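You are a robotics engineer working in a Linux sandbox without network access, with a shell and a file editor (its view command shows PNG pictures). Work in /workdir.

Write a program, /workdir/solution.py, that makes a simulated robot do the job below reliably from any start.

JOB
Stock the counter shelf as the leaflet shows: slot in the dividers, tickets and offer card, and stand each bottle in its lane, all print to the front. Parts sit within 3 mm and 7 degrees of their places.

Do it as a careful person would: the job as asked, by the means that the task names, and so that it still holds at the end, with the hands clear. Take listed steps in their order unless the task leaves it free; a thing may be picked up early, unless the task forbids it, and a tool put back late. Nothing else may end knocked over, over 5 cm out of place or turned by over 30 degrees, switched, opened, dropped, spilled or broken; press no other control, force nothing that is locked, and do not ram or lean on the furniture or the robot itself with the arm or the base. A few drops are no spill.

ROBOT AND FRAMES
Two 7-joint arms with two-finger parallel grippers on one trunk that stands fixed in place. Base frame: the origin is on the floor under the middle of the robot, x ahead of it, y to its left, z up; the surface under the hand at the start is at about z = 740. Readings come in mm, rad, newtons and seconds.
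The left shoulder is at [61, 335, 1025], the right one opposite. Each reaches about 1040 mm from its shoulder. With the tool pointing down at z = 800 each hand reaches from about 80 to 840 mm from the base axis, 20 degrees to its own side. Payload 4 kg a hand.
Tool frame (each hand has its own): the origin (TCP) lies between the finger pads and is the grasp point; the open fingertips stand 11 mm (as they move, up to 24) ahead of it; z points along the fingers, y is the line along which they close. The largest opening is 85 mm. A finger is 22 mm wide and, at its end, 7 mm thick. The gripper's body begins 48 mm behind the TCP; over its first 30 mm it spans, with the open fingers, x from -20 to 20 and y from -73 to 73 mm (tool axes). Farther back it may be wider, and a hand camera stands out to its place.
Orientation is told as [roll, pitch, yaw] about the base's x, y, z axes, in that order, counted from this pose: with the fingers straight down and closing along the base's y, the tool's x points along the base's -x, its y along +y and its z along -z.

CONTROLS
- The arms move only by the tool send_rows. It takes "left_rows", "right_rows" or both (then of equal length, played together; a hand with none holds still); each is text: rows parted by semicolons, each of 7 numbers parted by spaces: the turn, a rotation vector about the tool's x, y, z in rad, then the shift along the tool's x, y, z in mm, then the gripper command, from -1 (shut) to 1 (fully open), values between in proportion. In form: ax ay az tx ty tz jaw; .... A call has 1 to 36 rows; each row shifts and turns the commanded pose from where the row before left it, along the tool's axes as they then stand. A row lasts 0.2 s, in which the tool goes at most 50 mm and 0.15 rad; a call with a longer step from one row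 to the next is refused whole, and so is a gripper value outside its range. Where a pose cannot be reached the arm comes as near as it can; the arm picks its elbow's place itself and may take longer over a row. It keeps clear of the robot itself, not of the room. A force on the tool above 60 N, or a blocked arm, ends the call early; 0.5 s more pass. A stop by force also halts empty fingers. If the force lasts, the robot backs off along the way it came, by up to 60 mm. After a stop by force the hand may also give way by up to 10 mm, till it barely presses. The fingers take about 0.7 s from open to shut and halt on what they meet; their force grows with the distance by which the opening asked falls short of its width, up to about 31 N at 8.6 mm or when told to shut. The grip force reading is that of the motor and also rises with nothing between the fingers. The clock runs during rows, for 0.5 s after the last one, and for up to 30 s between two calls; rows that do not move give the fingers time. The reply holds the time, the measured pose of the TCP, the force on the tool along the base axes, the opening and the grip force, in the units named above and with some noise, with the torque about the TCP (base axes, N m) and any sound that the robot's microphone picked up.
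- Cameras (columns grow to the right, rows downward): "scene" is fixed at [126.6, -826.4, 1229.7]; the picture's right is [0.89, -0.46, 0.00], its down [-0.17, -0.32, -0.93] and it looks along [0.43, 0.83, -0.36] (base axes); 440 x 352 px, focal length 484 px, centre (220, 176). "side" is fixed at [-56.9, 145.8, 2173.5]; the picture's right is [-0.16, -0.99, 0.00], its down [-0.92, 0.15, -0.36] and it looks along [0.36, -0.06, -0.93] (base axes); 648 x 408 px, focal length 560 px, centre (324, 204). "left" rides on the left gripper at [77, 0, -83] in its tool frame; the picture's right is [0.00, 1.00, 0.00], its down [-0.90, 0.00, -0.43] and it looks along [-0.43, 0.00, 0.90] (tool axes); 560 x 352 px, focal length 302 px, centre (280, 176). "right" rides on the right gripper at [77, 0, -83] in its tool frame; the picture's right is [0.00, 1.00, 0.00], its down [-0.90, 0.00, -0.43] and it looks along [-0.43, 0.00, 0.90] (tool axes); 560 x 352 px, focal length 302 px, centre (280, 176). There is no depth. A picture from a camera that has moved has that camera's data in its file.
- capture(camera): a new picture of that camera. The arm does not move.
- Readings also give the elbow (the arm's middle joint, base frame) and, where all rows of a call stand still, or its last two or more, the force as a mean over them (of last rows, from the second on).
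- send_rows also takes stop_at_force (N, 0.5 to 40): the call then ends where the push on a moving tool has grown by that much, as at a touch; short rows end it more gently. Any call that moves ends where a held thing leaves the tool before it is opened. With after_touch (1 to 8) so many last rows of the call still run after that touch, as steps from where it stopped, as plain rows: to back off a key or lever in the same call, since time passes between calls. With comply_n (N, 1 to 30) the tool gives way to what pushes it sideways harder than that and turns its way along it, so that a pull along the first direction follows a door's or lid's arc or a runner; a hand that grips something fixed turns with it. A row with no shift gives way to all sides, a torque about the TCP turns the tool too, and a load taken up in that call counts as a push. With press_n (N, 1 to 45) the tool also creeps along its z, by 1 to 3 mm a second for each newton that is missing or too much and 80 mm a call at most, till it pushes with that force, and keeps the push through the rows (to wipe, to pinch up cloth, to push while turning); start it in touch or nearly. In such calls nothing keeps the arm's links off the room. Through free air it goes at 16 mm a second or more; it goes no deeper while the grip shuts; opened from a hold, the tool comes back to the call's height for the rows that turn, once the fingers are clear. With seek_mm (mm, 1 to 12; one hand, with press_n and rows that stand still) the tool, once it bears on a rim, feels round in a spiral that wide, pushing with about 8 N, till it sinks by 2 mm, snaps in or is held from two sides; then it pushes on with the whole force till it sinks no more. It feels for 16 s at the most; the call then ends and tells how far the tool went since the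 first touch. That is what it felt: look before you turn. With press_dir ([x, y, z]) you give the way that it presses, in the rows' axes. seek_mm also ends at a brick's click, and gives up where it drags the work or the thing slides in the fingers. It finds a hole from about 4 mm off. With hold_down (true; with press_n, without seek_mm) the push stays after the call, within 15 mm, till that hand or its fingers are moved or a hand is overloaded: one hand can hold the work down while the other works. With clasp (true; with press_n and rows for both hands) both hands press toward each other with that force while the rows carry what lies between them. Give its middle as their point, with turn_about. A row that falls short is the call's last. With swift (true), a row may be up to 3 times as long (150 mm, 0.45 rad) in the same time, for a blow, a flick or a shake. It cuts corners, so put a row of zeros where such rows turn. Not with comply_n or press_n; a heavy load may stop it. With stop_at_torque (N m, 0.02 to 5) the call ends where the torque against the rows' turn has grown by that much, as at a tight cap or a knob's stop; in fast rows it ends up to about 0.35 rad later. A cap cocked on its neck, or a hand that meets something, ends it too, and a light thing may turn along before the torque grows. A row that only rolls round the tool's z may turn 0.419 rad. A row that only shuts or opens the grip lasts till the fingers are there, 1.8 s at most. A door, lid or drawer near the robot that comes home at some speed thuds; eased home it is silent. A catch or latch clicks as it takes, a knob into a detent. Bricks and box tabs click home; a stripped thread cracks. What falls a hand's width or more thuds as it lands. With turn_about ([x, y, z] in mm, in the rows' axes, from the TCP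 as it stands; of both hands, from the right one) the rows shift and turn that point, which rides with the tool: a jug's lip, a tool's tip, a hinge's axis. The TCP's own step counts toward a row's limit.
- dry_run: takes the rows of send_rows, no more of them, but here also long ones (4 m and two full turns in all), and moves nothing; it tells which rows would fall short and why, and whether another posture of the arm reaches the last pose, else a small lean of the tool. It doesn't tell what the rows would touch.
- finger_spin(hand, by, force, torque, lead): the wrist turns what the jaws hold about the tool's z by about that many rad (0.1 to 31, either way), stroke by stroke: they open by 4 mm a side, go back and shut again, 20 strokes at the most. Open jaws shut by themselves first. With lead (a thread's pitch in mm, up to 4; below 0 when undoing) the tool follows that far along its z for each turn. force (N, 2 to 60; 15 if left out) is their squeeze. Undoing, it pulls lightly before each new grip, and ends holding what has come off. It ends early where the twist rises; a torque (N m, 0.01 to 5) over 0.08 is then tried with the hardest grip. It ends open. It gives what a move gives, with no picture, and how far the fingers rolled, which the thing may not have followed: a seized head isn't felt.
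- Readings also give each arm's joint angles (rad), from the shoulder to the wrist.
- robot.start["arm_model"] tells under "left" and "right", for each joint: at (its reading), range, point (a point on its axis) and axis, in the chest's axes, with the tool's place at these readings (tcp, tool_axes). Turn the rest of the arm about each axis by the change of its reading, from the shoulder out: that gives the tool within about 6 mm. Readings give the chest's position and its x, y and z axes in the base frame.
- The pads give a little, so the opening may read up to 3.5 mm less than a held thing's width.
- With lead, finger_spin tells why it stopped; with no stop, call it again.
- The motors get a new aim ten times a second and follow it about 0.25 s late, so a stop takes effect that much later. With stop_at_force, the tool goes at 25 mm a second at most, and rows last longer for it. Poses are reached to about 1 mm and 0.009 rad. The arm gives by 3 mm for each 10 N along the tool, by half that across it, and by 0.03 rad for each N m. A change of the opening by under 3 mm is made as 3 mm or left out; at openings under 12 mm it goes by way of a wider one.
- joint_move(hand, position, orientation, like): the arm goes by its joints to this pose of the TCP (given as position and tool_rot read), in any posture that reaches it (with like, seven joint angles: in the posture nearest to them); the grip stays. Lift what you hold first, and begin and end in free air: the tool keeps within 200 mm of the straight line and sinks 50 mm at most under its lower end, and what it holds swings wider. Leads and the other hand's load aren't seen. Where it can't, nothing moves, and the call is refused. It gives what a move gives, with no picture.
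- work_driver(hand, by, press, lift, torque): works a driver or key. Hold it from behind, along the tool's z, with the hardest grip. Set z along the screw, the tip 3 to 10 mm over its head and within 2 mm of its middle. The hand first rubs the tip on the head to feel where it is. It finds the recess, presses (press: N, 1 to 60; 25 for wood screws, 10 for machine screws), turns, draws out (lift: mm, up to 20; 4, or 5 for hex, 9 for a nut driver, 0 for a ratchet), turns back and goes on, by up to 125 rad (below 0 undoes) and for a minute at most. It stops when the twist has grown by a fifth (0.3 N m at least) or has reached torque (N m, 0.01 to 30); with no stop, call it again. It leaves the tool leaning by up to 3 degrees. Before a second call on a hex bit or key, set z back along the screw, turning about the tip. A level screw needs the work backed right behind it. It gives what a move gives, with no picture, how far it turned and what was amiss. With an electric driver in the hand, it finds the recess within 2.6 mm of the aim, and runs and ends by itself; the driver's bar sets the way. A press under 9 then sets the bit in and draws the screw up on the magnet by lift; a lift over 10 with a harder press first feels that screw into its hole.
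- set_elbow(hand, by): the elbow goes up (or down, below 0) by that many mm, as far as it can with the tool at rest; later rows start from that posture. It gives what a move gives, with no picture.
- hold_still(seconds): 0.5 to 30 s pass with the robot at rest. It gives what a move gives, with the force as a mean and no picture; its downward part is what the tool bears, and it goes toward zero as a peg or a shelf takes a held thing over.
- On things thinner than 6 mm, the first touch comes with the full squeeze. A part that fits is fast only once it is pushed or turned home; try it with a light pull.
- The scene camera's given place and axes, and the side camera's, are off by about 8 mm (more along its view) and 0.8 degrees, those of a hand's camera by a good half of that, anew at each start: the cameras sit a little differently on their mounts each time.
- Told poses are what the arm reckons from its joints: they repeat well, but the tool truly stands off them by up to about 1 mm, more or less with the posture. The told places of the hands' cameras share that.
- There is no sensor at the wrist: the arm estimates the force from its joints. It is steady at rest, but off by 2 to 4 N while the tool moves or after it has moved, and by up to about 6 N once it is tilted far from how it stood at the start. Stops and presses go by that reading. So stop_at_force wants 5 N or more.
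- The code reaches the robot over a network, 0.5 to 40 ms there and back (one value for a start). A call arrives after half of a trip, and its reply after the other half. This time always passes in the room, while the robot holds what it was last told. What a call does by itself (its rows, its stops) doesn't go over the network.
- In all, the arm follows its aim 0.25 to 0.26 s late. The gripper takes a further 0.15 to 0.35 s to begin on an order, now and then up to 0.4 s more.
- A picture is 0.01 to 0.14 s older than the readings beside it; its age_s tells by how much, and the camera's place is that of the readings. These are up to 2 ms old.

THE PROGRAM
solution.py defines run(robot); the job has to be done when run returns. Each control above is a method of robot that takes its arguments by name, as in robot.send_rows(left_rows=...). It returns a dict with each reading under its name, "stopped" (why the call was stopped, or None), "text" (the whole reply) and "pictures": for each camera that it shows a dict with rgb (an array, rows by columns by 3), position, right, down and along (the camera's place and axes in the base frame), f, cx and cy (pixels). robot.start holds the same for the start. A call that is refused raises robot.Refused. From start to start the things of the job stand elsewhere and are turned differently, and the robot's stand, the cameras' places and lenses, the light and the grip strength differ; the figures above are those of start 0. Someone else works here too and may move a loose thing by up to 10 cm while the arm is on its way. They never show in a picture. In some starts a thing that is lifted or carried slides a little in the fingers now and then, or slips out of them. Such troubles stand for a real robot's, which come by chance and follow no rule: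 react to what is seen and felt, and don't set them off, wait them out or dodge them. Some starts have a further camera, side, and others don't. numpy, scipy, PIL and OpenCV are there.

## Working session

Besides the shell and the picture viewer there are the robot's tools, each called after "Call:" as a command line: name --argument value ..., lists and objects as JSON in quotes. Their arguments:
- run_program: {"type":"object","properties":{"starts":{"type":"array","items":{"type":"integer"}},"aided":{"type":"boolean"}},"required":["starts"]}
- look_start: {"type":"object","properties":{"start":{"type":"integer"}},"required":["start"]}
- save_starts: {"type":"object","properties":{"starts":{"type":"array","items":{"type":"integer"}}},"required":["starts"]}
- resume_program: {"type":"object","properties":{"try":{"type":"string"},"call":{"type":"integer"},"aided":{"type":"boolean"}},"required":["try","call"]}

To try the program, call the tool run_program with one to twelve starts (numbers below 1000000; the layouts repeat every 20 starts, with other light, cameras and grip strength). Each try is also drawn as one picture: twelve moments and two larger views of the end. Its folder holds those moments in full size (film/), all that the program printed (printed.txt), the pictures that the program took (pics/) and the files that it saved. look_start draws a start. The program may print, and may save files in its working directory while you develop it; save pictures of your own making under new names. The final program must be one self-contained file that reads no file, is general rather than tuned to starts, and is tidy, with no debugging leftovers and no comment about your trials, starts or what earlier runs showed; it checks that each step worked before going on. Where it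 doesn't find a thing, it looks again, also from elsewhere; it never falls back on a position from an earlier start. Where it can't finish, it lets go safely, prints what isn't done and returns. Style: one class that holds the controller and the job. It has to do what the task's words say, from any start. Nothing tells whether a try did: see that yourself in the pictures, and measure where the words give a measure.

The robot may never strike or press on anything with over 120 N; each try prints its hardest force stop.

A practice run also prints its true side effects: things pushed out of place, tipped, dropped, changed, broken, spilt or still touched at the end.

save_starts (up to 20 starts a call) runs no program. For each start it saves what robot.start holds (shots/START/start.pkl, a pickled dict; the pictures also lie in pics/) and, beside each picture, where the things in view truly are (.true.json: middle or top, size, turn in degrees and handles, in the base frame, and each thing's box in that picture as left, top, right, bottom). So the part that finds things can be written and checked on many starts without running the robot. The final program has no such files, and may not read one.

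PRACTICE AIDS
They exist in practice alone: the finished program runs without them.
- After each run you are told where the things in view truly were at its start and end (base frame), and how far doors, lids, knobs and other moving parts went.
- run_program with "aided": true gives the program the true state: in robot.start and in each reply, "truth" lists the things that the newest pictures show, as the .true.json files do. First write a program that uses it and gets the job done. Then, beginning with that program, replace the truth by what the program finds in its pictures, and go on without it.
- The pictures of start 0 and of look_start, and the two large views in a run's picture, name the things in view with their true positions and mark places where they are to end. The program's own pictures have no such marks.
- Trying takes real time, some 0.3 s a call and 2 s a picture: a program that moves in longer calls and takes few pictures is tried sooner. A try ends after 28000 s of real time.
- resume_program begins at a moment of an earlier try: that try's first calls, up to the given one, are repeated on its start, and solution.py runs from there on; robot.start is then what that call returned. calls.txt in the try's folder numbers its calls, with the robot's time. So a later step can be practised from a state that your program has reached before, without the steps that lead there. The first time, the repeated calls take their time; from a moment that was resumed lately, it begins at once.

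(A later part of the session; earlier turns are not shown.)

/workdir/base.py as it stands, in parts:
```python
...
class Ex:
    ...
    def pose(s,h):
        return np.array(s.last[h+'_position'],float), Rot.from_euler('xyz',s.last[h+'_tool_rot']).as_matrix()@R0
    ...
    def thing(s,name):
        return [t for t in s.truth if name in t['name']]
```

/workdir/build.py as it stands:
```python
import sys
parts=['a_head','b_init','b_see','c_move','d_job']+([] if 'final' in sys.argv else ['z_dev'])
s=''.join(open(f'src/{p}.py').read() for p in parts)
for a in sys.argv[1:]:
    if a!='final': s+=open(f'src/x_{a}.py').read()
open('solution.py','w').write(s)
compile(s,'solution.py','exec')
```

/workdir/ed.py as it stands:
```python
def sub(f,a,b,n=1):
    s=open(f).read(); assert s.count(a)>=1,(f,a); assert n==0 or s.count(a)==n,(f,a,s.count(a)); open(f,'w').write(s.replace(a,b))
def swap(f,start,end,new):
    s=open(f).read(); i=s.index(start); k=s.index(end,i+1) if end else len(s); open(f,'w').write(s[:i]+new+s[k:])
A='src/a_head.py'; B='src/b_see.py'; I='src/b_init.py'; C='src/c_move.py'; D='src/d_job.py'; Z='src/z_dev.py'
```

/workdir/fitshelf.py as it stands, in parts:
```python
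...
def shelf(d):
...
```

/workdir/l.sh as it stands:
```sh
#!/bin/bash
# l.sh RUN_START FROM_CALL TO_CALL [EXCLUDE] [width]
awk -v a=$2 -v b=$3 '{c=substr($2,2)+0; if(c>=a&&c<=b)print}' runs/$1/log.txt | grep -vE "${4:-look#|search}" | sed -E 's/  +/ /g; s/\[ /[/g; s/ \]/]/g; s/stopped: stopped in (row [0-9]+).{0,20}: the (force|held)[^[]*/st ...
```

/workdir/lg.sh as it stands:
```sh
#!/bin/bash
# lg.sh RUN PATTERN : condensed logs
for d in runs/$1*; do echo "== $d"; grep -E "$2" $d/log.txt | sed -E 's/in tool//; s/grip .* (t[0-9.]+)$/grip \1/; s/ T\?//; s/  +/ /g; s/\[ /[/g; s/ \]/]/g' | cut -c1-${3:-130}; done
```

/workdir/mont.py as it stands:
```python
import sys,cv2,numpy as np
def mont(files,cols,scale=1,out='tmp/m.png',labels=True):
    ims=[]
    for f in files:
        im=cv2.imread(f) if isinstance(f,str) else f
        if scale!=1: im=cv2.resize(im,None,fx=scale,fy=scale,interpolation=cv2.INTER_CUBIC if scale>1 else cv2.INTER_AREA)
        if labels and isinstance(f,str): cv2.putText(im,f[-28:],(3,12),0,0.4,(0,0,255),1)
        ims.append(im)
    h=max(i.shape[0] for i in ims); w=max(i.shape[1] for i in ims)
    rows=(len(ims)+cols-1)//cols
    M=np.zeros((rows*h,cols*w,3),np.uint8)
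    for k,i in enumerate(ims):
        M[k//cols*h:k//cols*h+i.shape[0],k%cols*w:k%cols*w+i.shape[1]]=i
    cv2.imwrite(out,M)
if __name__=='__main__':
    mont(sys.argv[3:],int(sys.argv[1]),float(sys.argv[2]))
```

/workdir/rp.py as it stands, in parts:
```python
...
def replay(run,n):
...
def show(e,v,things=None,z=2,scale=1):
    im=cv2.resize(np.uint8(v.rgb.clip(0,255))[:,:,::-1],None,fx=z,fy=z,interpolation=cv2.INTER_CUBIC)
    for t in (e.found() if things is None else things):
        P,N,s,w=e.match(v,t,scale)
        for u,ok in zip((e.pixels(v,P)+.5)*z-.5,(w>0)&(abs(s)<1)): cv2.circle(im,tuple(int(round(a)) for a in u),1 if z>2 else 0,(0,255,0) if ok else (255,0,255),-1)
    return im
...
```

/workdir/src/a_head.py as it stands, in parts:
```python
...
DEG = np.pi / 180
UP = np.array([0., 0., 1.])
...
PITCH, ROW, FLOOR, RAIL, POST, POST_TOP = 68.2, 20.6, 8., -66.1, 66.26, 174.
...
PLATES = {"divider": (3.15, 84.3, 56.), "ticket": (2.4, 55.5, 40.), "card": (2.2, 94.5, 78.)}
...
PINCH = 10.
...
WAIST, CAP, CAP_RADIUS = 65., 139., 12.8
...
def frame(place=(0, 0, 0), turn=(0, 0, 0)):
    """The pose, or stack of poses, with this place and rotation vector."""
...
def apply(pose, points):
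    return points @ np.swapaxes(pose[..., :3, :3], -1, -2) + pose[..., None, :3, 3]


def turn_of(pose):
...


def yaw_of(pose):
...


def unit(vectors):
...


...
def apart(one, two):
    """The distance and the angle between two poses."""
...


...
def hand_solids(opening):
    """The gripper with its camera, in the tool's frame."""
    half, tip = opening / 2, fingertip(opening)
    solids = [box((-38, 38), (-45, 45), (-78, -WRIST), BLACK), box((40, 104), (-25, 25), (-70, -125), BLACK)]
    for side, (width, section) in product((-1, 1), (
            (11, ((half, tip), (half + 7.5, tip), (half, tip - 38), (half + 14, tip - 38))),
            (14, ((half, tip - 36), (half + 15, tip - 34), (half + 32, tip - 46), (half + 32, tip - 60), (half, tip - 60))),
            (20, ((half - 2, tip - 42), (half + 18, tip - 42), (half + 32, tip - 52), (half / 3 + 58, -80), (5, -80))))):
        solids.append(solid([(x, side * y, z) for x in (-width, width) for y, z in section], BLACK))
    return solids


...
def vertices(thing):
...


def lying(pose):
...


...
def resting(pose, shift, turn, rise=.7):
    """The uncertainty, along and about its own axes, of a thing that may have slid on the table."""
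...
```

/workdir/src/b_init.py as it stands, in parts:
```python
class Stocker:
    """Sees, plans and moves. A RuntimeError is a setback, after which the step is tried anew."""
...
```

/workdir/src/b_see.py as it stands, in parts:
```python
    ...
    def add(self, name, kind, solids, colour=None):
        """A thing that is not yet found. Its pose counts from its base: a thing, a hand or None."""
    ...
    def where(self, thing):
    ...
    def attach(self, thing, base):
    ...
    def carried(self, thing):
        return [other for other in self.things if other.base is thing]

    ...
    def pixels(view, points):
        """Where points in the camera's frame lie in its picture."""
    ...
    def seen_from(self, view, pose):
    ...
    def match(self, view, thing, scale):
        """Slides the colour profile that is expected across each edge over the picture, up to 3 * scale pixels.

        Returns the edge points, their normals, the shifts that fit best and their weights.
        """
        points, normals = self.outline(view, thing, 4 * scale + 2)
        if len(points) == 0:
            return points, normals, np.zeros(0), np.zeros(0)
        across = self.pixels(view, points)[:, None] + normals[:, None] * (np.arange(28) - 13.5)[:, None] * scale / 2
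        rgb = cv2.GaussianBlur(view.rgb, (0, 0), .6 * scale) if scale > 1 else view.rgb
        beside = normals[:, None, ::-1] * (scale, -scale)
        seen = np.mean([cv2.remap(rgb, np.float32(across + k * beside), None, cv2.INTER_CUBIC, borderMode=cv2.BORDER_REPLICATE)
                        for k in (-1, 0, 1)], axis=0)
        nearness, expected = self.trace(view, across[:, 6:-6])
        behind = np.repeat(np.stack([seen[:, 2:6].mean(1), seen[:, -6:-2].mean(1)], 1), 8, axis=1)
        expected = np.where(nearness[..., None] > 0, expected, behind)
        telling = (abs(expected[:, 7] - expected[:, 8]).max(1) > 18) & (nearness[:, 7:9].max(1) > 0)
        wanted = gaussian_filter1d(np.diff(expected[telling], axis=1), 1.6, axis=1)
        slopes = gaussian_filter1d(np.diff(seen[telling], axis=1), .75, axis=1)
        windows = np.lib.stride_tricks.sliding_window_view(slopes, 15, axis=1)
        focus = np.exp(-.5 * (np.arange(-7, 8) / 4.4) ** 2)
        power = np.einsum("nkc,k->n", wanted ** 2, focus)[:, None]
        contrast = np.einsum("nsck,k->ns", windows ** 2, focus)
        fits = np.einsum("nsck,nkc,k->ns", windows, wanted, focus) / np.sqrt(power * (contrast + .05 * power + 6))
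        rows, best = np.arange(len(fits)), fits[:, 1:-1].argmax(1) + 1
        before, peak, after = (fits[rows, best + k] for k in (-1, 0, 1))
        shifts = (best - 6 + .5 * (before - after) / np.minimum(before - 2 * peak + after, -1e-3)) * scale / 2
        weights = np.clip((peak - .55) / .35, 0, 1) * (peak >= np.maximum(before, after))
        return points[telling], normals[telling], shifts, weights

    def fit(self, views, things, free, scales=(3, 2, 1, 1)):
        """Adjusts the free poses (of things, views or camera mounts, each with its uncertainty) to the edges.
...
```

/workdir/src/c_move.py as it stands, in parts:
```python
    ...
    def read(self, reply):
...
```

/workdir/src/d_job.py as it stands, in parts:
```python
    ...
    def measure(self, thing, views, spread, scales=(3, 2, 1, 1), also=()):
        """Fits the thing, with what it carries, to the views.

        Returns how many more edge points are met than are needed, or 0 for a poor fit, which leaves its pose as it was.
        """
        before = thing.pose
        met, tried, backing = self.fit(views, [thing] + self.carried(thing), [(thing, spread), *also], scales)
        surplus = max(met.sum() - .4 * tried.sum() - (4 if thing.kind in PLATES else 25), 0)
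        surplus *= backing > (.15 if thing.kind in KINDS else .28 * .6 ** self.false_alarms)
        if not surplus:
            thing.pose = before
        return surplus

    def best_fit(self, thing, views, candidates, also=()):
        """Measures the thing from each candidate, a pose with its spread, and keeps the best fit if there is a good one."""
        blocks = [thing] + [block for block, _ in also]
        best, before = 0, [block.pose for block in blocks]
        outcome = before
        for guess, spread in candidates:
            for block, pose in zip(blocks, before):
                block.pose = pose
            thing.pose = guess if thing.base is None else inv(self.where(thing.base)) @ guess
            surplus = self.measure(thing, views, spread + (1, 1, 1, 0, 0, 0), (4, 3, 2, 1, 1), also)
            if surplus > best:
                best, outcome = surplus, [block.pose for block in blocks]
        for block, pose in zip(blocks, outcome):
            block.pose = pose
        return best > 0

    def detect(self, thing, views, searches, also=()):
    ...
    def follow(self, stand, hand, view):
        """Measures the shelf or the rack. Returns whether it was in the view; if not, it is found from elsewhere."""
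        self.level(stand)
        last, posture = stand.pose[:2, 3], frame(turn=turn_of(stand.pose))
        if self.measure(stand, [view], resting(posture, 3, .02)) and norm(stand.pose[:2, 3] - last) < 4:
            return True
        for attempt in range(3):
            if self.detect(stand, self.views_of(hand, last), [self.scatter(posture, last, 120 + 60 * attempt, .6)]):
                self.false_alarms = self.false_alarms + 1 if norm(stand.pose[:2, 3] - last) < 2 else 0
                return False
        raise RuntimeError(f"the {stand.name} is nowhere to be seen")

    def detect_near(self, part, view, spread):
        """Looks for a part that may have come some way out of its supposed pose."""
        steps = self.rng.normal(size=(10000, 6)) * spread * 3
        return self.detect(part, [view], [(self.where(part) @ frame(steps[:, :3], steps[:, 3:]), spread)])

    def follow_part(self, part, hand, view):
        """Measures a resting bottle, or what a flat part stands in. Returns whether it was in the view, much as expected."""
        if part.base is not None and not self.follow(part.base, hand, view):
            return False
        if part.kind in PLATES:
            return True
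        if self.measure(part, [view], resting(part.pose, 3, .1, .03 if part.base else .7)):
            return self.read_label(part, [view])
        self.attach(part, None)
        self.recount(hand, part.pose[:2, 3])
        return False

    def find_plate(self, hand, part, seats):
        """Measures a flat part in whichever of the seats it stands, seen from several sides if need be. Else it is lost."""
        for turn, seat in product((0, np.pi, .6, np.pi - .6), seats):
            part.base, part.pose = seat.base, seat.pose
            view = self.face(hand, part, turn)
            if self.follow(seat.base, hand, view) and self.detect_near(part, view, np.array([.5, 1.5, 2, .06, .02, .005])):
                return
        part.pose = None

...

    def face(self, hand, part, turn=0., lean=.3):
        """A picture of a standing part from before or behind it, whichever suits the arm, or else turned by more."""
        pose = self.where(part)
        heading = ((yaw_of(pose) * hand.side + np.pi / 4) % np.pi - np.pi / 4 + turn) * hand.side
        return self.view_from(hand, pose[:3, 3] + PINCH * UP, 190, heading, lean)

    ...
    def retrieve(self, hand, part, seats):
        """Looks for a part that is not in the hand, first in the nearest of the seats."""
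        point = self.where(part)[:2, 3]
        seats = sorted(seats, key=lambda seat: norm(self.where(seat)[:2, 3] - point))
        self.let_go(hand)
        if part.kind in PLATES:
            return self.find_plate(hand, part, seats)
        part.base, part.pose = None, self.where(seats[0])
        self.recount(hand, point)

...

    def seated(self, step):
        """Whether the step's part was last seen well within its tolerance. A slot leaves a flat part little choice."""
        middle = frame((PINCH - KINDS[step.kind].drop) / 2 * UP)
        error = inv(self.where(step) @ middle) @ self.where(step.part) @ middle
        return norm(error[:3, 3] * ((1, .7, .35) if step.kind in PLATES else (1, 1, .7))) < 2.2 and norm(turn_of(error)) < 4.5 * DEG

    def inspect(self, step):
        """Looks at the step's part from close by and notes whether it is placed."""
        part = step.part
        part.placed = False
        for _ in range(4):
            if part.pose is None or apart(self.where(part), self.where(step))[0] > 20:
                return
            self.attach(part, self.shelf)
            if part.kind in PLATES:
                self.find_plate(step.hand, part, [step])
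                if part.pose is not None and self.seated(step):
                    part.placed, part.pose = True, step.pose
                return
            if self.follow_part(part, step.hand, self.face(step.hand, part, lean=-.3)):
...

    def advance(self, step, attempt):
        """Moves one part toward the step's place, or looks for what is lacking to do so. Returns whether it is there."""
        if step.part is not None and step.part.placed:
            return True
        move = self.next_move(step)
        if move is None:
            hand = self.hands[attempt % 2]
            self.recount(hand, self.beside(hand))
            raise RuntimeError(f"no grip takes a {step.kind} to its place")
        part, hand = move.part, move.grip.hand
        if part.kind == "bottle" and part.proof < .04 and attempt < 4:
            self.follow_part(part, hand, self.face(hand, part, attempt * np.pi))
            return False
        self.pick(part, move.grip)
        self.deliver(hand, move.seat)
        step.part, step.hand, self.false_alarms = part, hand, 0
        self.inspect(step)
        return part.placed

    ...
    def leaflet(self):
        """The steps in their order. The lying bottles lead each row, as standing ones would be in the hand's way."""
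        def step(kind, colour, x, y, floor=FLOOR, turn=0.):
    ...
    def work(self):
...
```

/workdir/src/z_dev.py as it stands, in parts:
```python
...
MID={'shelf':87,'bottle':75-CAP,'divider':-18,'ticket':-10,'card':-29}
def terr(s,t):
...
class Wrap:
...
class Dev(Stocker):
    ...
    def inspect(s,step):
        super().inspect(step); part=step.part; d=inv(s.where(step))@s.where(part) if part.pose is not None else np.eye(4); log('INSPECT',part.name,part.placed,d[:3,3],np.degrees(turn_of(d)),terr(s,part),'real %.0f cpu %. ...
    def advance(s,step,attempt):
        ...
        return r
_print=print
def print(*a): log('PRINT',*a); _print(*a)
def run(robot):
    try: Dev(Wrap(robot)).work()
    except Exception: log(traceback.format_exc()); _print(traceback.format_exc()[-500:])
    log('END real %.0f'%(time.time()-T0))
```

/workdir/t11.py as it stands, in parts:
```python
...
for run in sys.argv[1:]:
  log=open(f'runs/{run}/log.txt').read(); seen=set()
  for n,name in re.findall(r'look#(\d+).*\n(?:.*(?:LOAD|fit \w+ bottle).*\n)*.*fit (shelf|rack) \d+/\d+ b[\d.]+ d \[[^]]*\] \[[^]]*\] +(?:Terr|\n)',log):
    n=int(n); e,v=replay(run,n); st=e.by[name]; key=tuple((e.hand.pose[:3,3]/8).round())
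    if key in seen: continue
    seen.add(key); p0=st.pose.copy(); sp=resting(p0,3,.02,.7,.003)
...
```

View /workdir/tmp/m.png

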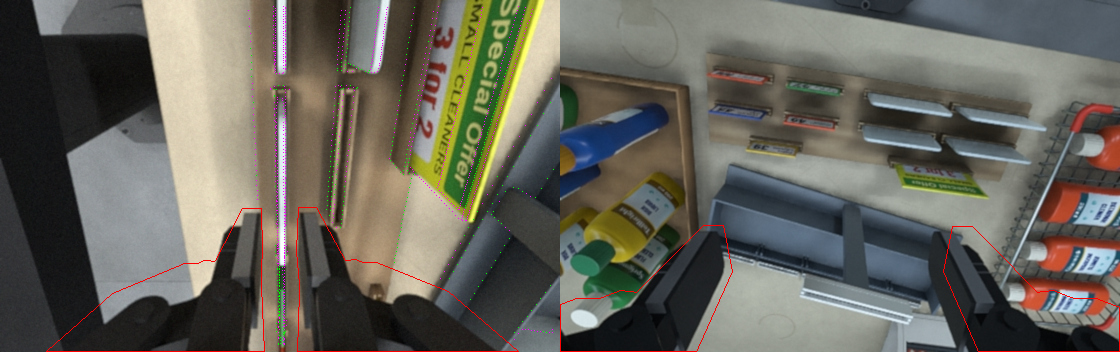

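```bash
cd /workdir && python - <<'E'
from ed import *
sub(A,"(20, ((half - 2, tip - 42), (half + 18, tip - 42), (half + 32, tip - 52),","(20, ((half - 2, tip - 48), (half + 16, tip - 48), (half + 31, tip - 62),")
sub(D,"resting(posture, 3, .02)","resting(posture, 3, .02, .1)")
E
cat > t18.py <<'E'
from rp import *
import re
for run in sys.argv[1:]:
  log=open(f'runs/{run}/log.txt').read(); o=[]
  for n,name in re.findall(r'look#(\d+).*\n.*fit (?:shelf|rack).*\n.*search ((?:divider|ticket|card) \d)',log):
    e,v=replay(run,int(n)); p=e.by[name]; st=p.base; e.measure(st,[v],resting(st.pose,3,.02,.1)); p0=p.pose; s=''
    c=apply(e.where(p),np.array([[0,0,PINCH-PLATES[p.kind][2]/2]]))[0]; err=min([norm(c-x['centre']) for x in e.truth if p.kind in x['name']]+[99])
    for dy in (0,-PITCH):
        p.pose=frame((0,dy,0))@p0; g=p.pose
        m,t,b=e.fit([v],[p],[(p,np.array([.1,.5,.05,.001,.01,.001]))],(2,1,1)); d=inv(g)@p.pose
        s+=' %d/%d=%.2f b%.2f'%(m[0],t[0],m[0]/(t[0]+.1),b)+(' d%s'%np.round(d[:3,3],1) if not dy else '')
    print(run[-2:],n,name[0]+name[-1],'err%.0f'%err,s)
E
python t18.py 017_start2{0,4,6,9}
```

```text
20 14 d3 err1  95/104=0.91 b0.75 d[-0.   0.1 -0. ] 2/114=0.02 b0.55
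20 20 d2 err1  94/97=0.97 b0.93 d[ 0.1 -0.2  0. ] 1/107=0.01 b0.69
20 59 d2 err31  12/93=0.13 b0.71 d[-0.  -0.1  0. ] 7/63=0.11 b0.66
20 60 d2 err30  7/101=0.07 b0.55 d[ 0.  -0.1  0. ] 7/117=0.06 b0.58
20 61 d2 err30  4/105=0.04 b0.58 d[-0.  -0.1  0. ] 4/63=0.06 b0.57
20 62 d2 err30  9/97=0.09 b0.69 d[ 0.  0. -0.] 7/113=0.06 b0.59
24 14 d1 err2  100/100=1.00 b1.00 d[-0.   0.5 -0. ] 2/115=0.02 b0.49
24 22 d3 err1  104/105=0.99 b0.98 d[-0. -0. -0.] 4/120=0.03 b0.39
24 28 d2 err1  90/93=0.97 b0.95 d[ 0.   0.2 -0. ] 1/49=0.02 b0.70
24 30 d0 err1  77/86=0.89 b0.81 d[ 0.   0.8 -0. ] 8/76=0.11 b0.54
24 37 t3 err11  4/93=0.04 b0.43 d[-0.  0. -0.] 25/72=0.35 b0.53
24 39 t3 err11  1/52=0.02 b0.59 d[-0.  0.  0.] 2/53=0.04 b0.66
24 41 t3 err12  0/83=0.00 b0.52 d[ 0. -0.  0.] 1/94=0.01 b0.40
24 43 t3 err10  4/47=0.08 b0.78 d[0. 0. 0.] 2/54=0.04 b0.65
26 16 d1 err1  106/107=0.99 b0.98 d[-0.   0.2 -0. ] 1/117=0.01 b0.39
26 20 d3 err1  95/96=0.99 b0.98 d[0.  0.1 0. ] 2/106=0.02 b0.65
26 24 d2 err1  95/95=1.00 b1.00 d[-0.  -0.4 -0. ] 2/104=0.02 b0.70
26 28 d0 err1  91/91=1.00 b1.00 d[ 0.  -0.2 -0. ] 0/52=0.00 b0.66
26 90 t3 err1  76/95=0.80 b0.93 d[0.  1.1 0. ] 3/117=0.03 b0.44
26 108 t0 err2  75/93=0.81 b0.97 d[-0. -0. -0.] 21/95=0.22 b0.49
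26 112 t4 err1  74/94=0.79 b0.88 d[-0.  -0.1 -0. ] 22/96=0.23 b0.48
26 115 t1 err1  82/94=0.87 b0.93 d[-0.  -0.3 -0. ] 23/94=0.24 b0.57
26 116 t1 err2  69/94=0.73 b0.81 d[-0.  -0.3 -0. ] 23/95=0.24 b0.58
26 120 t2 err1  83/92=0.90 b0.91 d[ 0.  -0.3  0. ] 0/113=0.00 b0.40
26 241 c0 err1  234/243=0.96 b0.89 d[0.1 0.  0. ] 53/275=0.19 b0.21
29 14 d1 err1  103/103=1.00 b1.00 d[0.1 0.4 0. ] 0/109=0.00 b0.48
29 20 d3 err1  92/93=0.99 b1.00 d[-0.   0.1 -0. ] 3/104=0.03 b0.68
29 26 d2 err1  91/93=0.98 b0.98 d[ 0.   0.4 -0. ] 2/101=0.02 b0.71
29 34 d0 err2  91/92=0.99 b0.99 d[-0.1 -0.1 -0. ] 1/67=0.01 b0.80
29 48 d0 err2  92/93=0.99 b0.98 d[ 0.   0.4 -0. ] 2/65=0.03 b0.59
29 52 t3 err2  83/89=0.93 b0.95 d[-0.   0.3 -0. ] 20/99=0.20 b0.44
29 56 t0 err3  72/91=0.79 b0.76 d[-0.  -0.5 -0. ] 18/97=0.19 b0.43
29 60 t4 err2  56/93=0.60 b0.79 d[-0.  0. -0.] 17/93=0.18 b0.46
29 128 t1 err1  70/94=0.74 b0.88 d[0.  0.6 0. ] 0/100=0.00 b0.39
29 196 t2 err2  69/93=0.74 b0.87 d[ 0.  -0.9  0. ] 0/116=0.00 b0.37
29 400 c0 err1  205/253=0.81 b0.88 d[0.1 0.  0. ] 43/306=0.14 b0.12
```

```bash
cd /workdir && ./lg.sh 017_start26 "PICK|LOWER|INSPECT|SOUND|END|PRINT|DRY|SKIP|left the" 105 | awk '/LOWER/{n++; if(n>3)next} /PICK|PRINT/{n=0} {print}' | sed -n '14,40p'; ./lg.sh 017_start29 "PICK|LOWER|INSPECT|SOUND|END|PRINT|DRY|SKIP|left the" 105 | awk '/LOWER/{n++; if(n>3)next} /PICK|PRINT/{n=0} {print}' | grep -A60 "PICK ticket 1" | head -42
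```

```text
 266 c130 PICK divider 0 None right 0.00 [408.2 128.8 797.4] y6.6 t0.0 grip t11.2
 311 c153 LOWER 8.2 Terr [-1.4 0.3 8.3] -0 tt1
 320 c158 INSPECT divider 0 False [-1.2 -0.2 2.5] [2.4 16.2 -1.3] Terr [-1.3 -5.3 3.4] -2 tt0 real 695 cp
 320 c158 SKIP divider None
 320 c158 PICK ticket 3 blue left 0.00 [478. -150.4 779.1] y6.5 t0.0 grip t11.2
 564 c263 PRINT Setback: the ticket 3 does not go into its place
 790 c355 PRINT Setback: the ticket 3 does not go into its place
 822 c368 LOWER 24.1 Terr [0.7 -0.3 15.9] -0 tt3
 828 c374 LOWER 15.5 Terr [0.2 -1.1 15.3] 0 tt1
 848 c387 LOWER -1.1 Terr [0.8 -0.3 -0.4] -0 tt0
 859 c393 INSPECT ticket 3 False [-96.8 -319.7 2.9] [0.8 -8. 4.9] Terr [-0.3 0.6 4.] 1 tt0 real 1989 cpu 
 859 c393 SKIP ticket blue
 859 c393 PICK ticket 0 green left 0.00 [431. -75.9 778.9] y6.6 t0.0 grip t0.0
 896 c417 LOWER 13.0 Terr [0.3 -1.5 0.3] -0 tt0
 903 c423 LOWER 2.2 Terr [0.5 -1. 0.5] 0 tt0
 920 c434 LOWER 10.9 Terr [0.4 -0.8 -2.1] 0 tt1
1081 c547 INSPECT ticket 0 False [-3.7 -0.5 5.4] [-1.2 -10.1 -1.2] Terr [-1.3 0.1 6.] -2 tt0 real 2426 cp
1081 c547 SKIP ticket green
1081 c547 PICK ticket 4 yellow left 0.00 [511.8 -107.6 778.3] y6.6 t0.0 grip t11.2
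1116 c568 LOWER 3.2 Terr [0.3 0.1 4.3] -0 tt0
1126 c573 INSPECT ticket 4 False [-3.4 -0.1 5.2] [1.9 -12.6 2.2] Terr [-0.3 0.4 5.9] 2 tt0 real 2498 cpu 
1126 c573 SKIP ticket yellow
1126 c573 PICK ticket 1 red left 0.00 [468.5 -72. 778.] y6.6 t0.0 grip t11.2
1152 c591 stopped: stopped in row 13 (left hand): the held thing left the tool; the commanded [0.0, 14.9]
1152 c591 SOUND ['heard: thud']
1152 c591 PRINT Setback: the left hand has lost its part
1162 c598 INSPECT ticket 1 False [-2.1 -0.4 3.9] [-0.8 -11.3 -0.9] Terr [0.9 0.8 4.3] -1 tt0 real 2550 cp
 676 c375 PICK ticket 1 red right 0.00 [474.6 -29.3 778.9] y-5.3 t0.0 grip t11.2
 998 c500 PRINT Setback: the ticket 1 does not go into its place
1310 c612 PRINT Setback: the ticket 1 does not go into its place
1346 c625 LOWER -0.0 Terr [0.3 -0.5 0.1] 0 tt0
1357 c631 INSPECT ticket 1 False [-98.1 1.1 1.1] [1.9 -9.2 3.] Terr [2.3 -0.1 0.9] 1 tt0 real 3019 cpu 36
1357 c631 PICK ticket 2 red right 0.00 [429. -106. 777.7] y-5.3 t0.0 grip t0.0
1670 c754 PRINT Setback: the ticket 2 does not go into its place
1967 c858 PRINT Setback: the ticket 2 does not go into its place
2004 c871 LOWER -0.3 Terr [-0.7 1.8 -0.1] -0 tt0
2014 c877 INSPECT ticket 2 False [-134.8 -82.2 1.6] [-0.7 -9.8 1.2] Terr [0.8 -0.1 1.6] -1 tt0 real 4378 
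2014 c877 SKIP ticket red
2014 c877 SKIP ticket red
2014 c877 PICK red bottle 4 red left 0.18 [634.7 278.3 761.6] y-93.5 t90.0 grip t80.0
2062 c904 LOWER 3.6
2066 c906 INSPECT red bottle 4 False [-66.8 453.4 -3.3] [0. 0. -73.2] real 4447 cpu 601
2066 c906 PICK red bottle 4 red left 0.40 [638.4 338. 883.6] y-80.0 t0.0 grip t33.8
2104 c929 LOWER -0.5
2117 c935 INSPECT red bottle 4 True [-0. -0.4 -0.] [-0. -0. 1.1] real 4517 cpu 604
2117 c935 PICK red bottle 9 red left 0.16 [715.6 273.5 761.1] y-93.7 t90.0 grip t70.0
2165 c961 LOWER 0.7
2168 c963 INSPECT red bottle 9 False [13.6 388.7 -4.8] [-0. 0. 67.2] real 4591 cpu 605
2168 c963 PICK red bottle 9 red left 0.37 [719.5 333.1 883.1] y60.0 t0.0 grip t33.8
2215 c993 LOWER 52.8
2233 c1006 LOWER 52.5
2252 c1019 LOWER 53.4
2327 c1070 PRINT Setback: the red bottle 9 does not go into its place
2346 c1083 LOWER 52.8
2364 c1096 LOWER 53.0
2381 c1107 LOWER 53.2
2473 c1169 PRINT Setback: the red bottle 9 does not go into its place
2495 c1182 LOWER 30.7
2514 c1195 LOWER 30.1
2534 c1208 LOWER 30.6
2611 c1254 INSPECT red bottle 9 False [30.3 382.4 -4.9] [0.1 0.1 73.9] real 5432 cpu 647
2611 c1254 PICK red bottle 9 red left 0.04 [735.2 324.7 882.8] y66.9 t0.1 grip t22.5
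2698 c1292 LOWER 2.0
2818 c1330 INSPECT red bottle 9 False [0. 0. 0.] [-0. 0. -0.] real 5788 cpu 747
2818 c1330 PICK red bottle 9 red right 0.04 [658.7 -51.2 886.8] y-7.0 t0.0 grip t22.5
2881 c1355 LOWER -1.3
2891 c1360 INSPECT red bottle 9 False [-1.1 0.6 -0.] [0. -0. 4.7] real 5878 cpu 751
2891 c1360 PICK red bottle 9 red right 0.09 [656.9 -51. 887.] y-2.2 t0.0 grip t22.5
2933 c1384 LOWER -1.6
```

```bash
cd /workdir && ./l.sh 017_start29 386 420 "search|\] y" 130 | head -8; ./l.sh 017_start29 386 402 "search|fit" 130;  echo; ./l.sh 017_start29 963 993 "search" 130; echo; grep -n "yellow bottle 7 is not" runs/017_start26/log.txt | head -1;  grep -A7 "PICK yellow bottle 7" runs/017_start26/log.txt | head -8 | cut -c1-150;  grep -A5 "PICK blue bottle 5" runs/017_start29/log.txt | head -5 | cut -c1-150
```

```text
c388 held w 1.9 Terr [-0.4 -0. 0.1] -0 tt0
c391 fit shelf 516/922 b0.50 d [0.4 -0.3 0.3] [0. 0. 0.1] Terr [-0.2 1.7 0.5] 0 tt0
c396 fit shelf 249/603 b0.35 d [-0.1 -0.5 0.5] [-0. 0. -0.] Terr [-0.4 1.2 0.8] 0 tt0
c405 fit shelf 530/947 b0.47 d [-0.3 0.9 0.3] [0. 0. 0.] Terr [-0.5 1.6 0.6] 0 tt0
c410 fit shelf 260/607 b0.36 d [0.2 -0.2 0.3] [-0. 0. -0.] Terr [-0.4 1.4 0.6] 0 tt0
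c419 fit shelf 537/943 b0.50 d [0. 1. 0.4] [0. 0. -0.] Terr [-0.4 1.5 0.7] 0 tt0
c388 held w 1.9 Terr [-0.4 -0. 0.1] -0 tt0
c391 look#62 right [572.6 -45.1 967.5] y-97.1 t11.2 w 1.9 q567 [0.2 1.2 0.8] model 0.9 s0.28
c396 look#63 right [572.8 -44.1 838.4] y-96.6 t11.2 w 1.9 q567 [0.3 0.9 0.8] model 0.9 s0.05
c399 look#64 right [522.4 30.9 1006.] y-46.6 t17.1 w 1.9 q567 [0.5 1. 1.3] model 1.5 s0.06
c402 look#65 right [571. -6.3 1023.6] y-161.6 t34.4 w 1.9 q567 [0.4 0.6 -0.6] model -0.9 s0.01

c963 INSPECT red bottle 9 False [13.6 388.7 -4.8] [-0. 0. 67.2] real 4591 cpu 605
c963 PICK red bottle 9 red left 0.37 [719.5 333.1 883.1] y60.0 t0.0 grip [-8.9 2.4 17.] y165.0 t33.8
c967 look#207 left [713.4 326.6 956.5] y-135.1 t34.1 w 39.5 q567 [-0.6 0.9 -0.5] model 1.5 s0.10
c967 fit red bottle 9 117/131 b0.87 d [1.7 -0.2 0.7] [0. -0. 0.7]
c975 held w 25.5
c978 look#208 left [648.4 -46.2 1082.3] y158.0 t33.6 w 25.5 q567 [-0.6 0.9 0.1] model 0.5 s0.35
c978 fit red bottle 9 63/79 b0.89 d [0. -0.1 0.2] [0. 0. 0.2]
c978 LOAD left w 25.5 in tool [1.7 0.1 -19.1] y-167.3 t33.8 world tilt 0
c978 fit shelf 652/806 b0.79 d [0.9 -0.5 0.9] [0. -0. 0.3] Terr [-1.1 1.9 1.1] 0 tt0
c983 look#209 left [649.4 -48. 973.1] y158.0 t33.5 w 25.5 q567 [-0.7 0.7 0.2] model 0.7 s0.08
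c983 fit red bottle 9 55/78 b0.89 d [-0.1 -0.1 0.4] [0. 0. 1.6]
c983 fit red bottle 9 47/80 b0.65 d [0.1 -2.5 9.3] [1. -0.2 -2.8]
c983 fit red bottle 9 59/79 b0.79 d [-1.4 -1.5 -3.9] [-0.9 -2.4 -2.5]
c983 LOAD left w 25.5 in tool [2.2 -1. -18.] y176.2 t41.3 world tilt 12
c983 fit shelf 658/921 b0.73 d [0.2 -0.4 1.2] [0. -0. -0.] Terr [-0.9 1.5 1.4] 0 tt0
c986 look#210 left [648.5 -47.6 1080.7] y170.0 t41.4 w 25.5 q567 [-0.6 0.7 -0.1] model 1.0 s0.12
c986 fit red bottle 9 52/78 b0.86 d [0. 0. -1.2] [-0. -0. -0.1]
c986 LOAD left w 25.5 in tool [2.2 -1. -18.] y176.2 t41.3 world tilt 0
c986 fit shelf 566/747 b0.69 d [-0.1 1. 0.1] [0. -0. 0.] Terr [-0.9 2.5 0.4] 0 tt0
c988 look#211 left [649.1 -48.3 970.] y170.1 t41.5 w 25.5 q567 [-0.8 0.4 0.1] model 1.4 s0.41
c988 fit red bottle 9 54/80 b0.87 d [-0.1 0.1 -1.5] [-0. -0. -0.4]
c988 fit red bottle 9 50/73 b0.71 d [-0.5 -7.2 9.8] [1.1 0.6 0.2]
c988 fit red bottle 9 45/70 b0.71 d [-0.1 -4.7 -5.] [0.5 -3.2 0.9]
c988 LOAD left w 25.5 in tool [2.2 -1. -18.] y176.2 t41.3 world tilt 0
c988 fit shelf 504/747 b0.61 d [-0.1 -0.4 0.4] [-0. 0. -0.] Terr [-1. 2.2 0.7] 0 tt0
c993 stop row 6 force [25.5, 14.8] [[648.8, -47.9, 955.7]]
c993 LOWER 52.8

801:1750 c891 PRINT Setback: the yellow bottle 7 is not as it was
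1733 c882 PICK yellow bottle 7 yellow right 0.06 [ 611.8 -271.2  883. ] y143.9 t0.0 grip [-8.   4.6 17. ] y150.0 t33.8
1741 c885  look#161 right [ 615.6 -279.5  956.8] y-66.2 t33.8 w 40.8 q567 [0.2 1.6 1.8] model 2.1 s0.59
1741 c885   fit yellow bottle 7 53/125 b0.40 d [ 0.4 -0.   0.2] [ 0.  -0.  -2.3]  Terr [-0.5  0.1  0.1] -2 tt0
1744 c888  look#162 right [ 557.9 -193.8 1017.4] y-55.4 t0.3 w 40.8 q567 [0.5 1.4 1.6] model 1.7 s0.22
1750 c891  look#163 right [ 619.8 -267.5 1034.3] y-154.6 t16.8 w 40.5 q567 [0.2 1.1 0.2] model 0.2 s0.05
1750 c891   fit green bottle 1 44/61 b0.61 d [0.  0.4 0.1] [-0.  -0.  -0.1] [ 551.  -383.5  883.1] y88.5 t0.0 Terr [0.1 0.4 0.1] -1 tt0
1750 c891   fit yellow bottle 2 145/319 b0.39 d [ 0.3 -0.4 -0.4] [-0.   0.  -0.7] [ 729.  -339.5  882.7] y-22.4 t0.0 T?
1750 c891   fit blue bottle 5 278/327 b0.79 d [ 0.3 -0.1 -0.1] [-0.   0.   0.4] [ 634.  -364.5  882.2] y-146.3 t0.0 Terr [-0.  -0.4 -0.8] -0 tt0
3550 c1725 PICK blue bottle 5 blue right 0.08 [ 591.9 -332.8  882.6] y96.2 t0.0 grip [-11.7   0.   15.7] y180.0 t45.0
3560 c1729  look#328 right [ 593.3 -344.1  955.2] y-83.9 t44.8 w 39.5 q567 [0.2 1.4 1.6] model 2.1 s0.35
3560 c1729   fit blue bottle 5 78/175 b0.33 d [ 0.5 -0.1  0.4] [ 0.  -0.   0.2]  Terr [-0.1  0.7  0. ] 0 tt0
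3564 c1732  look#329 right [ 515.2 -277.6 1018.3] y-36.0 t0.2 w 39.5 q567 [0.6 1.5 1.8] model 2.2 s0.43
3569 c1735  look#330 right [ 618.2 -241.9 1018.7] y-106.2 t0.3 w 39.5 q567 [0.5 1.6 0.8] model 1.0 s0.48
```

```bash
cd /workdir && cat > t19.py <<'E'
from rp import *
ims=[]
for a in sys.argv[1:]:
    run,n,name=a.split(':'); e,v=replay(run,int(n)); t=[t for t in e.things if name in t.name][0]
    c=e.pixels(v,apply(e.seen_from(v,e.where(t)),vertices(t))); c=np.clip((c.min(0)+c.max(0))/2,60,(500,292)).astype(int)
    im=show(e,v,[t],z=3); ims.append(im[(c[1]-60)*3:(c[1]+60)*3,(c[0]-60)*3:(c[0]+60)*3])
mont(ims,min(3,len(ims)),1,'tmp/m.png')
E
python t19.py "017_start26:161:bottle 7" "017_start29:328:bottle 5" "017_start26:163:bottle 2"
```

```text
(no output)
```

View /workdir/tmp/m.png

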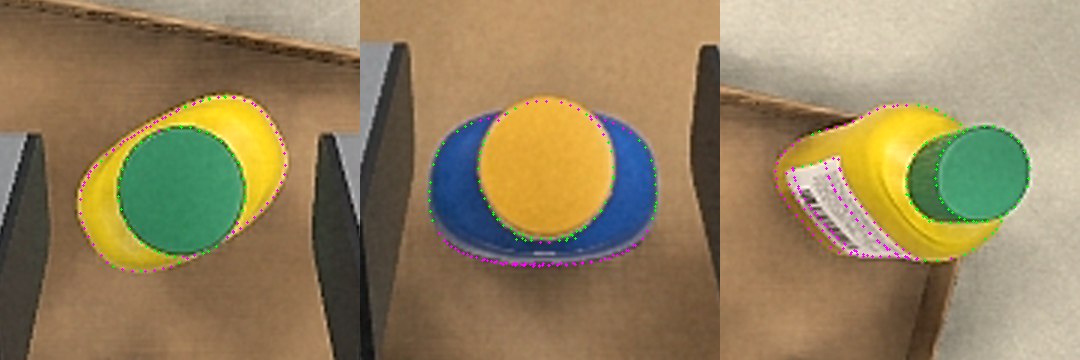

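```bash
cd /workdir && cat > t20.py <<'E'
"met ratio and error of single-view bottle fits in logged views"
from rp import *
import re
R={}
for run in sys.argv[1:]:
  log=open(f'runs/{run}/log.txt').read(); seen=set()
  for n,name in re.findall(r'look#(\d+).*\n(?:.*fit shelf.*\n)?.*fit (\w+ bottle \d)',log):
    if int(n)<=10: continue
    e,v=replay(run,int(n)); p=e.by[name]; key=tuple((e.hand.pose[:3,3]/20).round())
    if p.pose is None or key in seen or lying(e.where(p)) or e.where(p)[2,2]<.999: continue
    seen.add(key); held=p.base is e.hand
    if p.base is e.shelf: e.fit([v],[e.shelf],[(e.shelf,resting(e.shelf.pose,3,.02,.1))])
    m,t,b=e.fit([v],[p],[(p,np.array([.1,.1,4,.0004,.0004,.05]) if held else resting(p.pose,3,.1,.03 if p.base else .7))])
    w=e.where(p); c=apply(w,np.array([[0,0,75-CAP]]))[0]; x=min(e.truth,key=lambda x:norm(c-x['centre'])) if e.truth else None
    err=[*(c-x['centre']),(np.degrees(yaw_of(w))-x['yaw'])%180-90] if x and norm(c-x['centre'])<20 else [np.nan]*4
    R.setdefault((p.colour,'hand' if held else 'shelf' if p.base else 'loose'),[]).append([m[0]/(t[0]+.1),t[0],b,*err])
import warnings; warnings.simplefilter('ignore')
for k in sorted(R):
    a=np.array(R[k]); print(k,len(a),'ratio',np.percentile(a[:,0],[0,50]),'n',a[:,1].min(),'b %.2f'%a[:,2].min(),'rms',np.sqrt(np.nanmean(a[:,3:]**2,0)))
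E
export OMP_NUM_THREADS=1 OPENBLAS_NUM_THREADS=1; python t20.py 017_start26 017_start29 016_start20
python - <<'E'
from ed import *
sub(B,"""        telling = (abs(expected[:, 7] - expected[:, 8]).max(1) > 18)""","""        # A strong colour is told by its hue, as its brightness depends much on the light.
        hue = unit(np.where(nearness[:, 7:8] > nearness[:, 8:9], expected[:, 7], expected[:, 8]))[:, None]
        muting = np.eye(3) - .85 * (np.ptp(hue, axis=2, keepdims=True) > .35) * hue * hue.transpose(0, 2, 1)
        seen, expected = seen @ muting, expected @ muting
        telling = (abs(expected[:, 7] - expected[:, 8]).max(1) > 18)""")
E
echo; python t20.py 017_start26 017_start29 016_start20
```

```text
('blue', 'hand') 8 ratio [0.17 0.62] n 63.0 b 0.62 rms [0.54 0.6  1.11 1.28]
('blue', 'loose') 12 ratio [0.45 0.86] n 126.0 b 0.33 rms [0.37 0.8  0.39 1.33]
('blue', 'shelf') 5 ratio [0.44 0.67] n 167.0 b 0.34 rms [1.07 0.63 0.52 1.13]
('green', 'hand') 8 ratio [0.53 0.7 ] n 58.0 b 0.81 rms [1.14 1.46 1.53 2.96]
('green', 'loose') 12 ratio [0.   0.76] n 0.0 b 0.38 rms [0.3  0.59 0.64 0.9 ]
('green', 'shelf') 6 ratio [0.64 0.75] n 148.0 b 0.53 rms [1.18 0.8  0.66 1.07]
('red', 'hand') 57 ratio [0.18 0.62] n 68.0 b 0.25 rms [nan nan nan nan]
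('red', 'loose') 12 ratio [0.68 0.75] n 128.0 b 0.68 rms [nan nan nan nan]
('red', 'shelf') 19 ratio [0.63 0.82] n 15.0 b 0.50 rms [nan nan nan nan]
('yellow', 'hand') 4 ratio [0.34 0.61] n 146.0 b 0.66 rms [0.75 0.25 3.62 0.99]
('yellow', 'loose') 16 ratio [0.39 0.66] n 125.0 b 0.40 rms [0.68 0.62 0.2  3.34]
('yellow', 'shelf') 2 ratio [0.66 0.7 ] n 285.0 b 0.49 rms [1.78 0.56 0.41 0.21]

('blue', 'hand') 8 ratio [0.41 0.55] n 49.0 b 0.76 rms [0.55 0.57 2.83 1.91]
('blue', 'loose') 12 ratio [0.39 0.75] n 118.0 b 0.34 rms [0.4  0.88 0.57 1.16]
('blue', 'shelf') 5 ratio [0.29 0.65] n 147.0 b 0.23 rms [2.65 0.8  0.52 1.52]
('green', 'hand') 8 ratio [0.58 0.76] n 55.0 b 0.83 rms [1.14 1.46 1.44 2.94]
('green', 'loose') 12 ratio [0.   0.86] n 0.0 b 0.38 rms [0.32 0.58 0.63 0.79]
('green', 'shelf') 6 ratio [0.68 0.75] n 143.0 b 0.54 rms [1.18 0.79 0.67 0.93]
('red', 'hand') 57 ratio [0.33 0.62] n 58.0 b 0.26 rms [nan nan nan nan]
('red', 'loose') 12 ratio [0.75 0.83] n 129.0 b 0.76 rms [nan nan nan nan]
('red', 'shelf') 19 ratio [0.66 0.8 ] n 17.0 b 0.57 rms [nan nan nan nan]
('yellow', 'hand') 4 ratio [0.45 0.6 ] n 120.0 b 0.78 rms [0.74 0.26 0.86 1.31]
('yellow', 'loose') 16 ratio [0.51 0.75] n 122.0 b 0.48 rms [0.6  0.56 0.19 0.51]
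('yellow', 'shelf') 2 ratio [0.6  0.62] n 244.0 b 0.49 rms [1.92 0.59 0.41 0.16]
```

```bash
cd /workdir && python - <<'E'
from ed import *
sub(B,"""        # A strong colour is told by its hue, as its brightness depends much on the light.
        hue = unit(np.where(nearness[:, 7:8] > nearness[:, 8:9], expected[:, 7], expected[:, 8]))[:, None]
        muting = np.eye(3) - .85 * (np.ptp(hue, axis=2, keepdims=True) > .35) * hue * hue.transpose(0, 2, 1)
""","""        # A vivid colour is told by its hue, as its brightness depends much on the light.
        own = np.where(nearness[:, 7:8] > nearness[:, 8:9], expected[:, 7], expected[:, 8])
        muting = np.eye(3) - np.einsum("n,ni,nk->nik", .85 * (np.ptp(own, axis=1) > 88), unit(own), unit(own))
""")
sub(B,"return [other for other in self.things if other.base is thing]","return [other for other in self.things if other.base is thing and other.pose is not None]")
sub(D,"surplus = max(met.sum() - .4 * tried.sum() - (4 if thing.kind in PLATES else 25), 0)","surplus = max(met.sum() - .38 * tried.sum() - 6, 0)")
sub(D,"best, before = 0, [block.pose for block in blocks]","best, before = 25, [block.pose for block in blocks]")
sub(D,"        return best > 0\n","        return outcome is not before\n")
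swap(D,"    def detect_near(self","    def follow_part","")
swap(D,"    def find_plate(self","    def face(",'''    def stands_in(self, hand, part, seat):
        """Whether the flat part is seen to stand in the seat, from one side or another. If not, it counts as lost."""
        part.base, part.pose = seat.base, seat.pose
        for turn in (0, np.pi, .6):
            view = self.face(hand, part, turn)
            if self.follow(seat.base, hand, view) and self.measure(part, [view], np.array([.1, 1.5, .05, .001, .01, .001])):
                return True
        part.base = part.pose = None
        return False

    def follow_bottle_in_hand(self, hand, view):
        """Measures how the bottle sits in the fingers, in which it mostly just slides down."""
        if not self.measure(hand.load, [view], np.array([.1, .1, 4, .0004, .0004, .05])):
            self.measure(hand.load, [view], np.array([2, 2, 4, .01, .01, .05]), (5, 4, 3, 2, 1, 1))

''')
sub(D,"""            return self.find_plate(hand, part, seats)
""","""            return any(self.stands_in(hand, part, seat) for seat in seats)
""")
swap(D,"    def seated(self","    def advance(",'''    def seated(self, step):
        """Whether the step's bottle was last seen well within its tolerance."""
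        middle = frame(-CAP / 2 * UP)
        return np.less(apart(self.where(step) @ middle, self.where(step.part) @ middle), (2, 4.5 * DEG)).all()

    def inspect(self, step):
        """Whether the step's part is seen in its place from close by."""
        part = step.part
        for _ in range(4):
            if part.pose is None or apart(self.where(part), self.where(step))[0] > 20:
                break
            if part.kind in PLATES:
                return self.stands_in(step.hand, part, step)
            self.attach(part, self.shelf)
            if self.follow_part(part, step.hand, self.face(step.hand, part, lean=-.3)):
                return self.seated(step)
        return False

''')
sub(D,"""        self.inspect(step)
        return part.placed""","""        part.placed = self.inspect(step)
        return part.placed""")
sub(D,"                self.inspect(step)\n","                step.part.placed = self.inspect(step)\n")
sub(Z,"super().inspect(step); part=step.part;","r=super().inspect(step); part=step.part;")
sub(Z,"log('INSPECT',part.name,part.placed,d[:3,3],np.degrees(turn_of(d)),terr(s,part),'real %.0f cpu %.0f'%(time.time()-T0,time.process_time()))","log('INSPECT',part.name,r,d[:3,3],np.degrees(turn_of(d)),terr(s,part),'real %.0f cpu %.0f'%(time.time()-T0,time.process_time())) if norm(d[:3,3])<50 else 0; return r")
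sub(Z,"    try: Dev(Wrap(robot)).work()\n","""    try: s=Dev(Wrap(robot)); s.work(); final(s)
""")
sub(Z,"_print=print\n","""def final(s):
    T={}
    for cam in ('scene','side'):
        with suppress(Exception): T.update({(x['name'],tuple(x['centre'])):x for x in s.robot.capture(camera=cam).get('truth') or []})
    sh=[x for x in T.values() if x['name']=='counter shelf']
    if not sh: return
    P=frame((*sh[0]['centre'][:2],740),yaw_of(s.shelf.pose)*UP); o=[]
    for st in Stocker.leaflet(s):
        c=apply(P@st.pose,np.array([[0,0,MID[st.kind]]]))[0]; x=min(T.values(),key=lambda x:norm(c-x['centre'])); d=P[:3,:3].T@(x['centre']-c)
        a=(x['yaw']-sh[0]['yaw']+180)%360-180
        o.append(st.kind[0]+('?' if norm(d)>20 else '(%.1f,%.1f|%d)'%(*d[:2],a) if st.kind=='bottle' else '%.1f'%norm(d)))
    log('FINAL',*o)
_print=print
""")
E
python build.py && export OMP_NUM_THREADS=1 OPENBLAS_NUM_THREADS=1 && (python t10.py 009_start2{0..4} > tmp/a.txt 2>&1 & python t10.py 009_start2{5..9} > tmp/b.txt 2>&1; wait; cat tmp/a.txt tmp/b.txt | cut -c1-95)
```

```text
20 3s d18r0/4 d31r0/5 d18l0/7 d31l0/7 t21r11/4 t21r11/5 t21r11/7 t21l11/6 t24l0/6 Rl70@-80/6>> 
21 2s d26l23/4 d18l0/7 d28l11/5 d26l23/4 t21l11/1 t24l0/2 t21l11/2 t21l11/4 t24r0/1 Rl70@-59/6>
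22 2s d18l0/3 d18l0/6 d28l11/5 d28l11/7 t21l11/2 t24l0/1 t21l11/1 t21l11/3 t24r0/2 Rl80@-80/5>>
23 3s d18l0/2 d18r0/7 d28r11/6 d28r11/7 t24r0/4 t24l0/1 t21l11/2 t21l11/3 t21r11/1 Rl80@-100/6>
24 3s d18l0/2 d18l0/6 d28r11/3 d31r0/5 t21l11/3 t24l0/1 t24l0/1 t24l0/1 t24l0/4 Rl80@-100/7>> R
25 2s d16l11/3 d18r0/4 d28r11/4 d28r11/4 t24r0/5 t24r0/5 t24r0/3 t21r11/0 t21r11/2 Rl70@-100/5>
26 3s d16l11/4 d18l0/7 d28l11/6 d28r11/6 t21l11/4 t24l0/2 t21l11/4 t21l11/4 t24r0/3 Rl70@-80/6>
27 3s d18l0/2 d18l0/7 d28r11/4 d31r0/6 t24l0/2 t24l0/0 t24l0/2 t24l0/2 t21l11/3 Rl70@-100/6>> R
28 3s d18l0/3 d16l11/5 d28r11/4 d31r0/6 t21l11/1 t24l0/0 t24l0/2 t21l11/3 t21r11/0 Rl70@-80/6>>
29 3s d26l23/4 d18l0/8 d28l11/6 d26l23/5 t21l11/3 t21l11/3 t21l11/4 t21r11/2 t24r0/2 Rl80@-80/5
```

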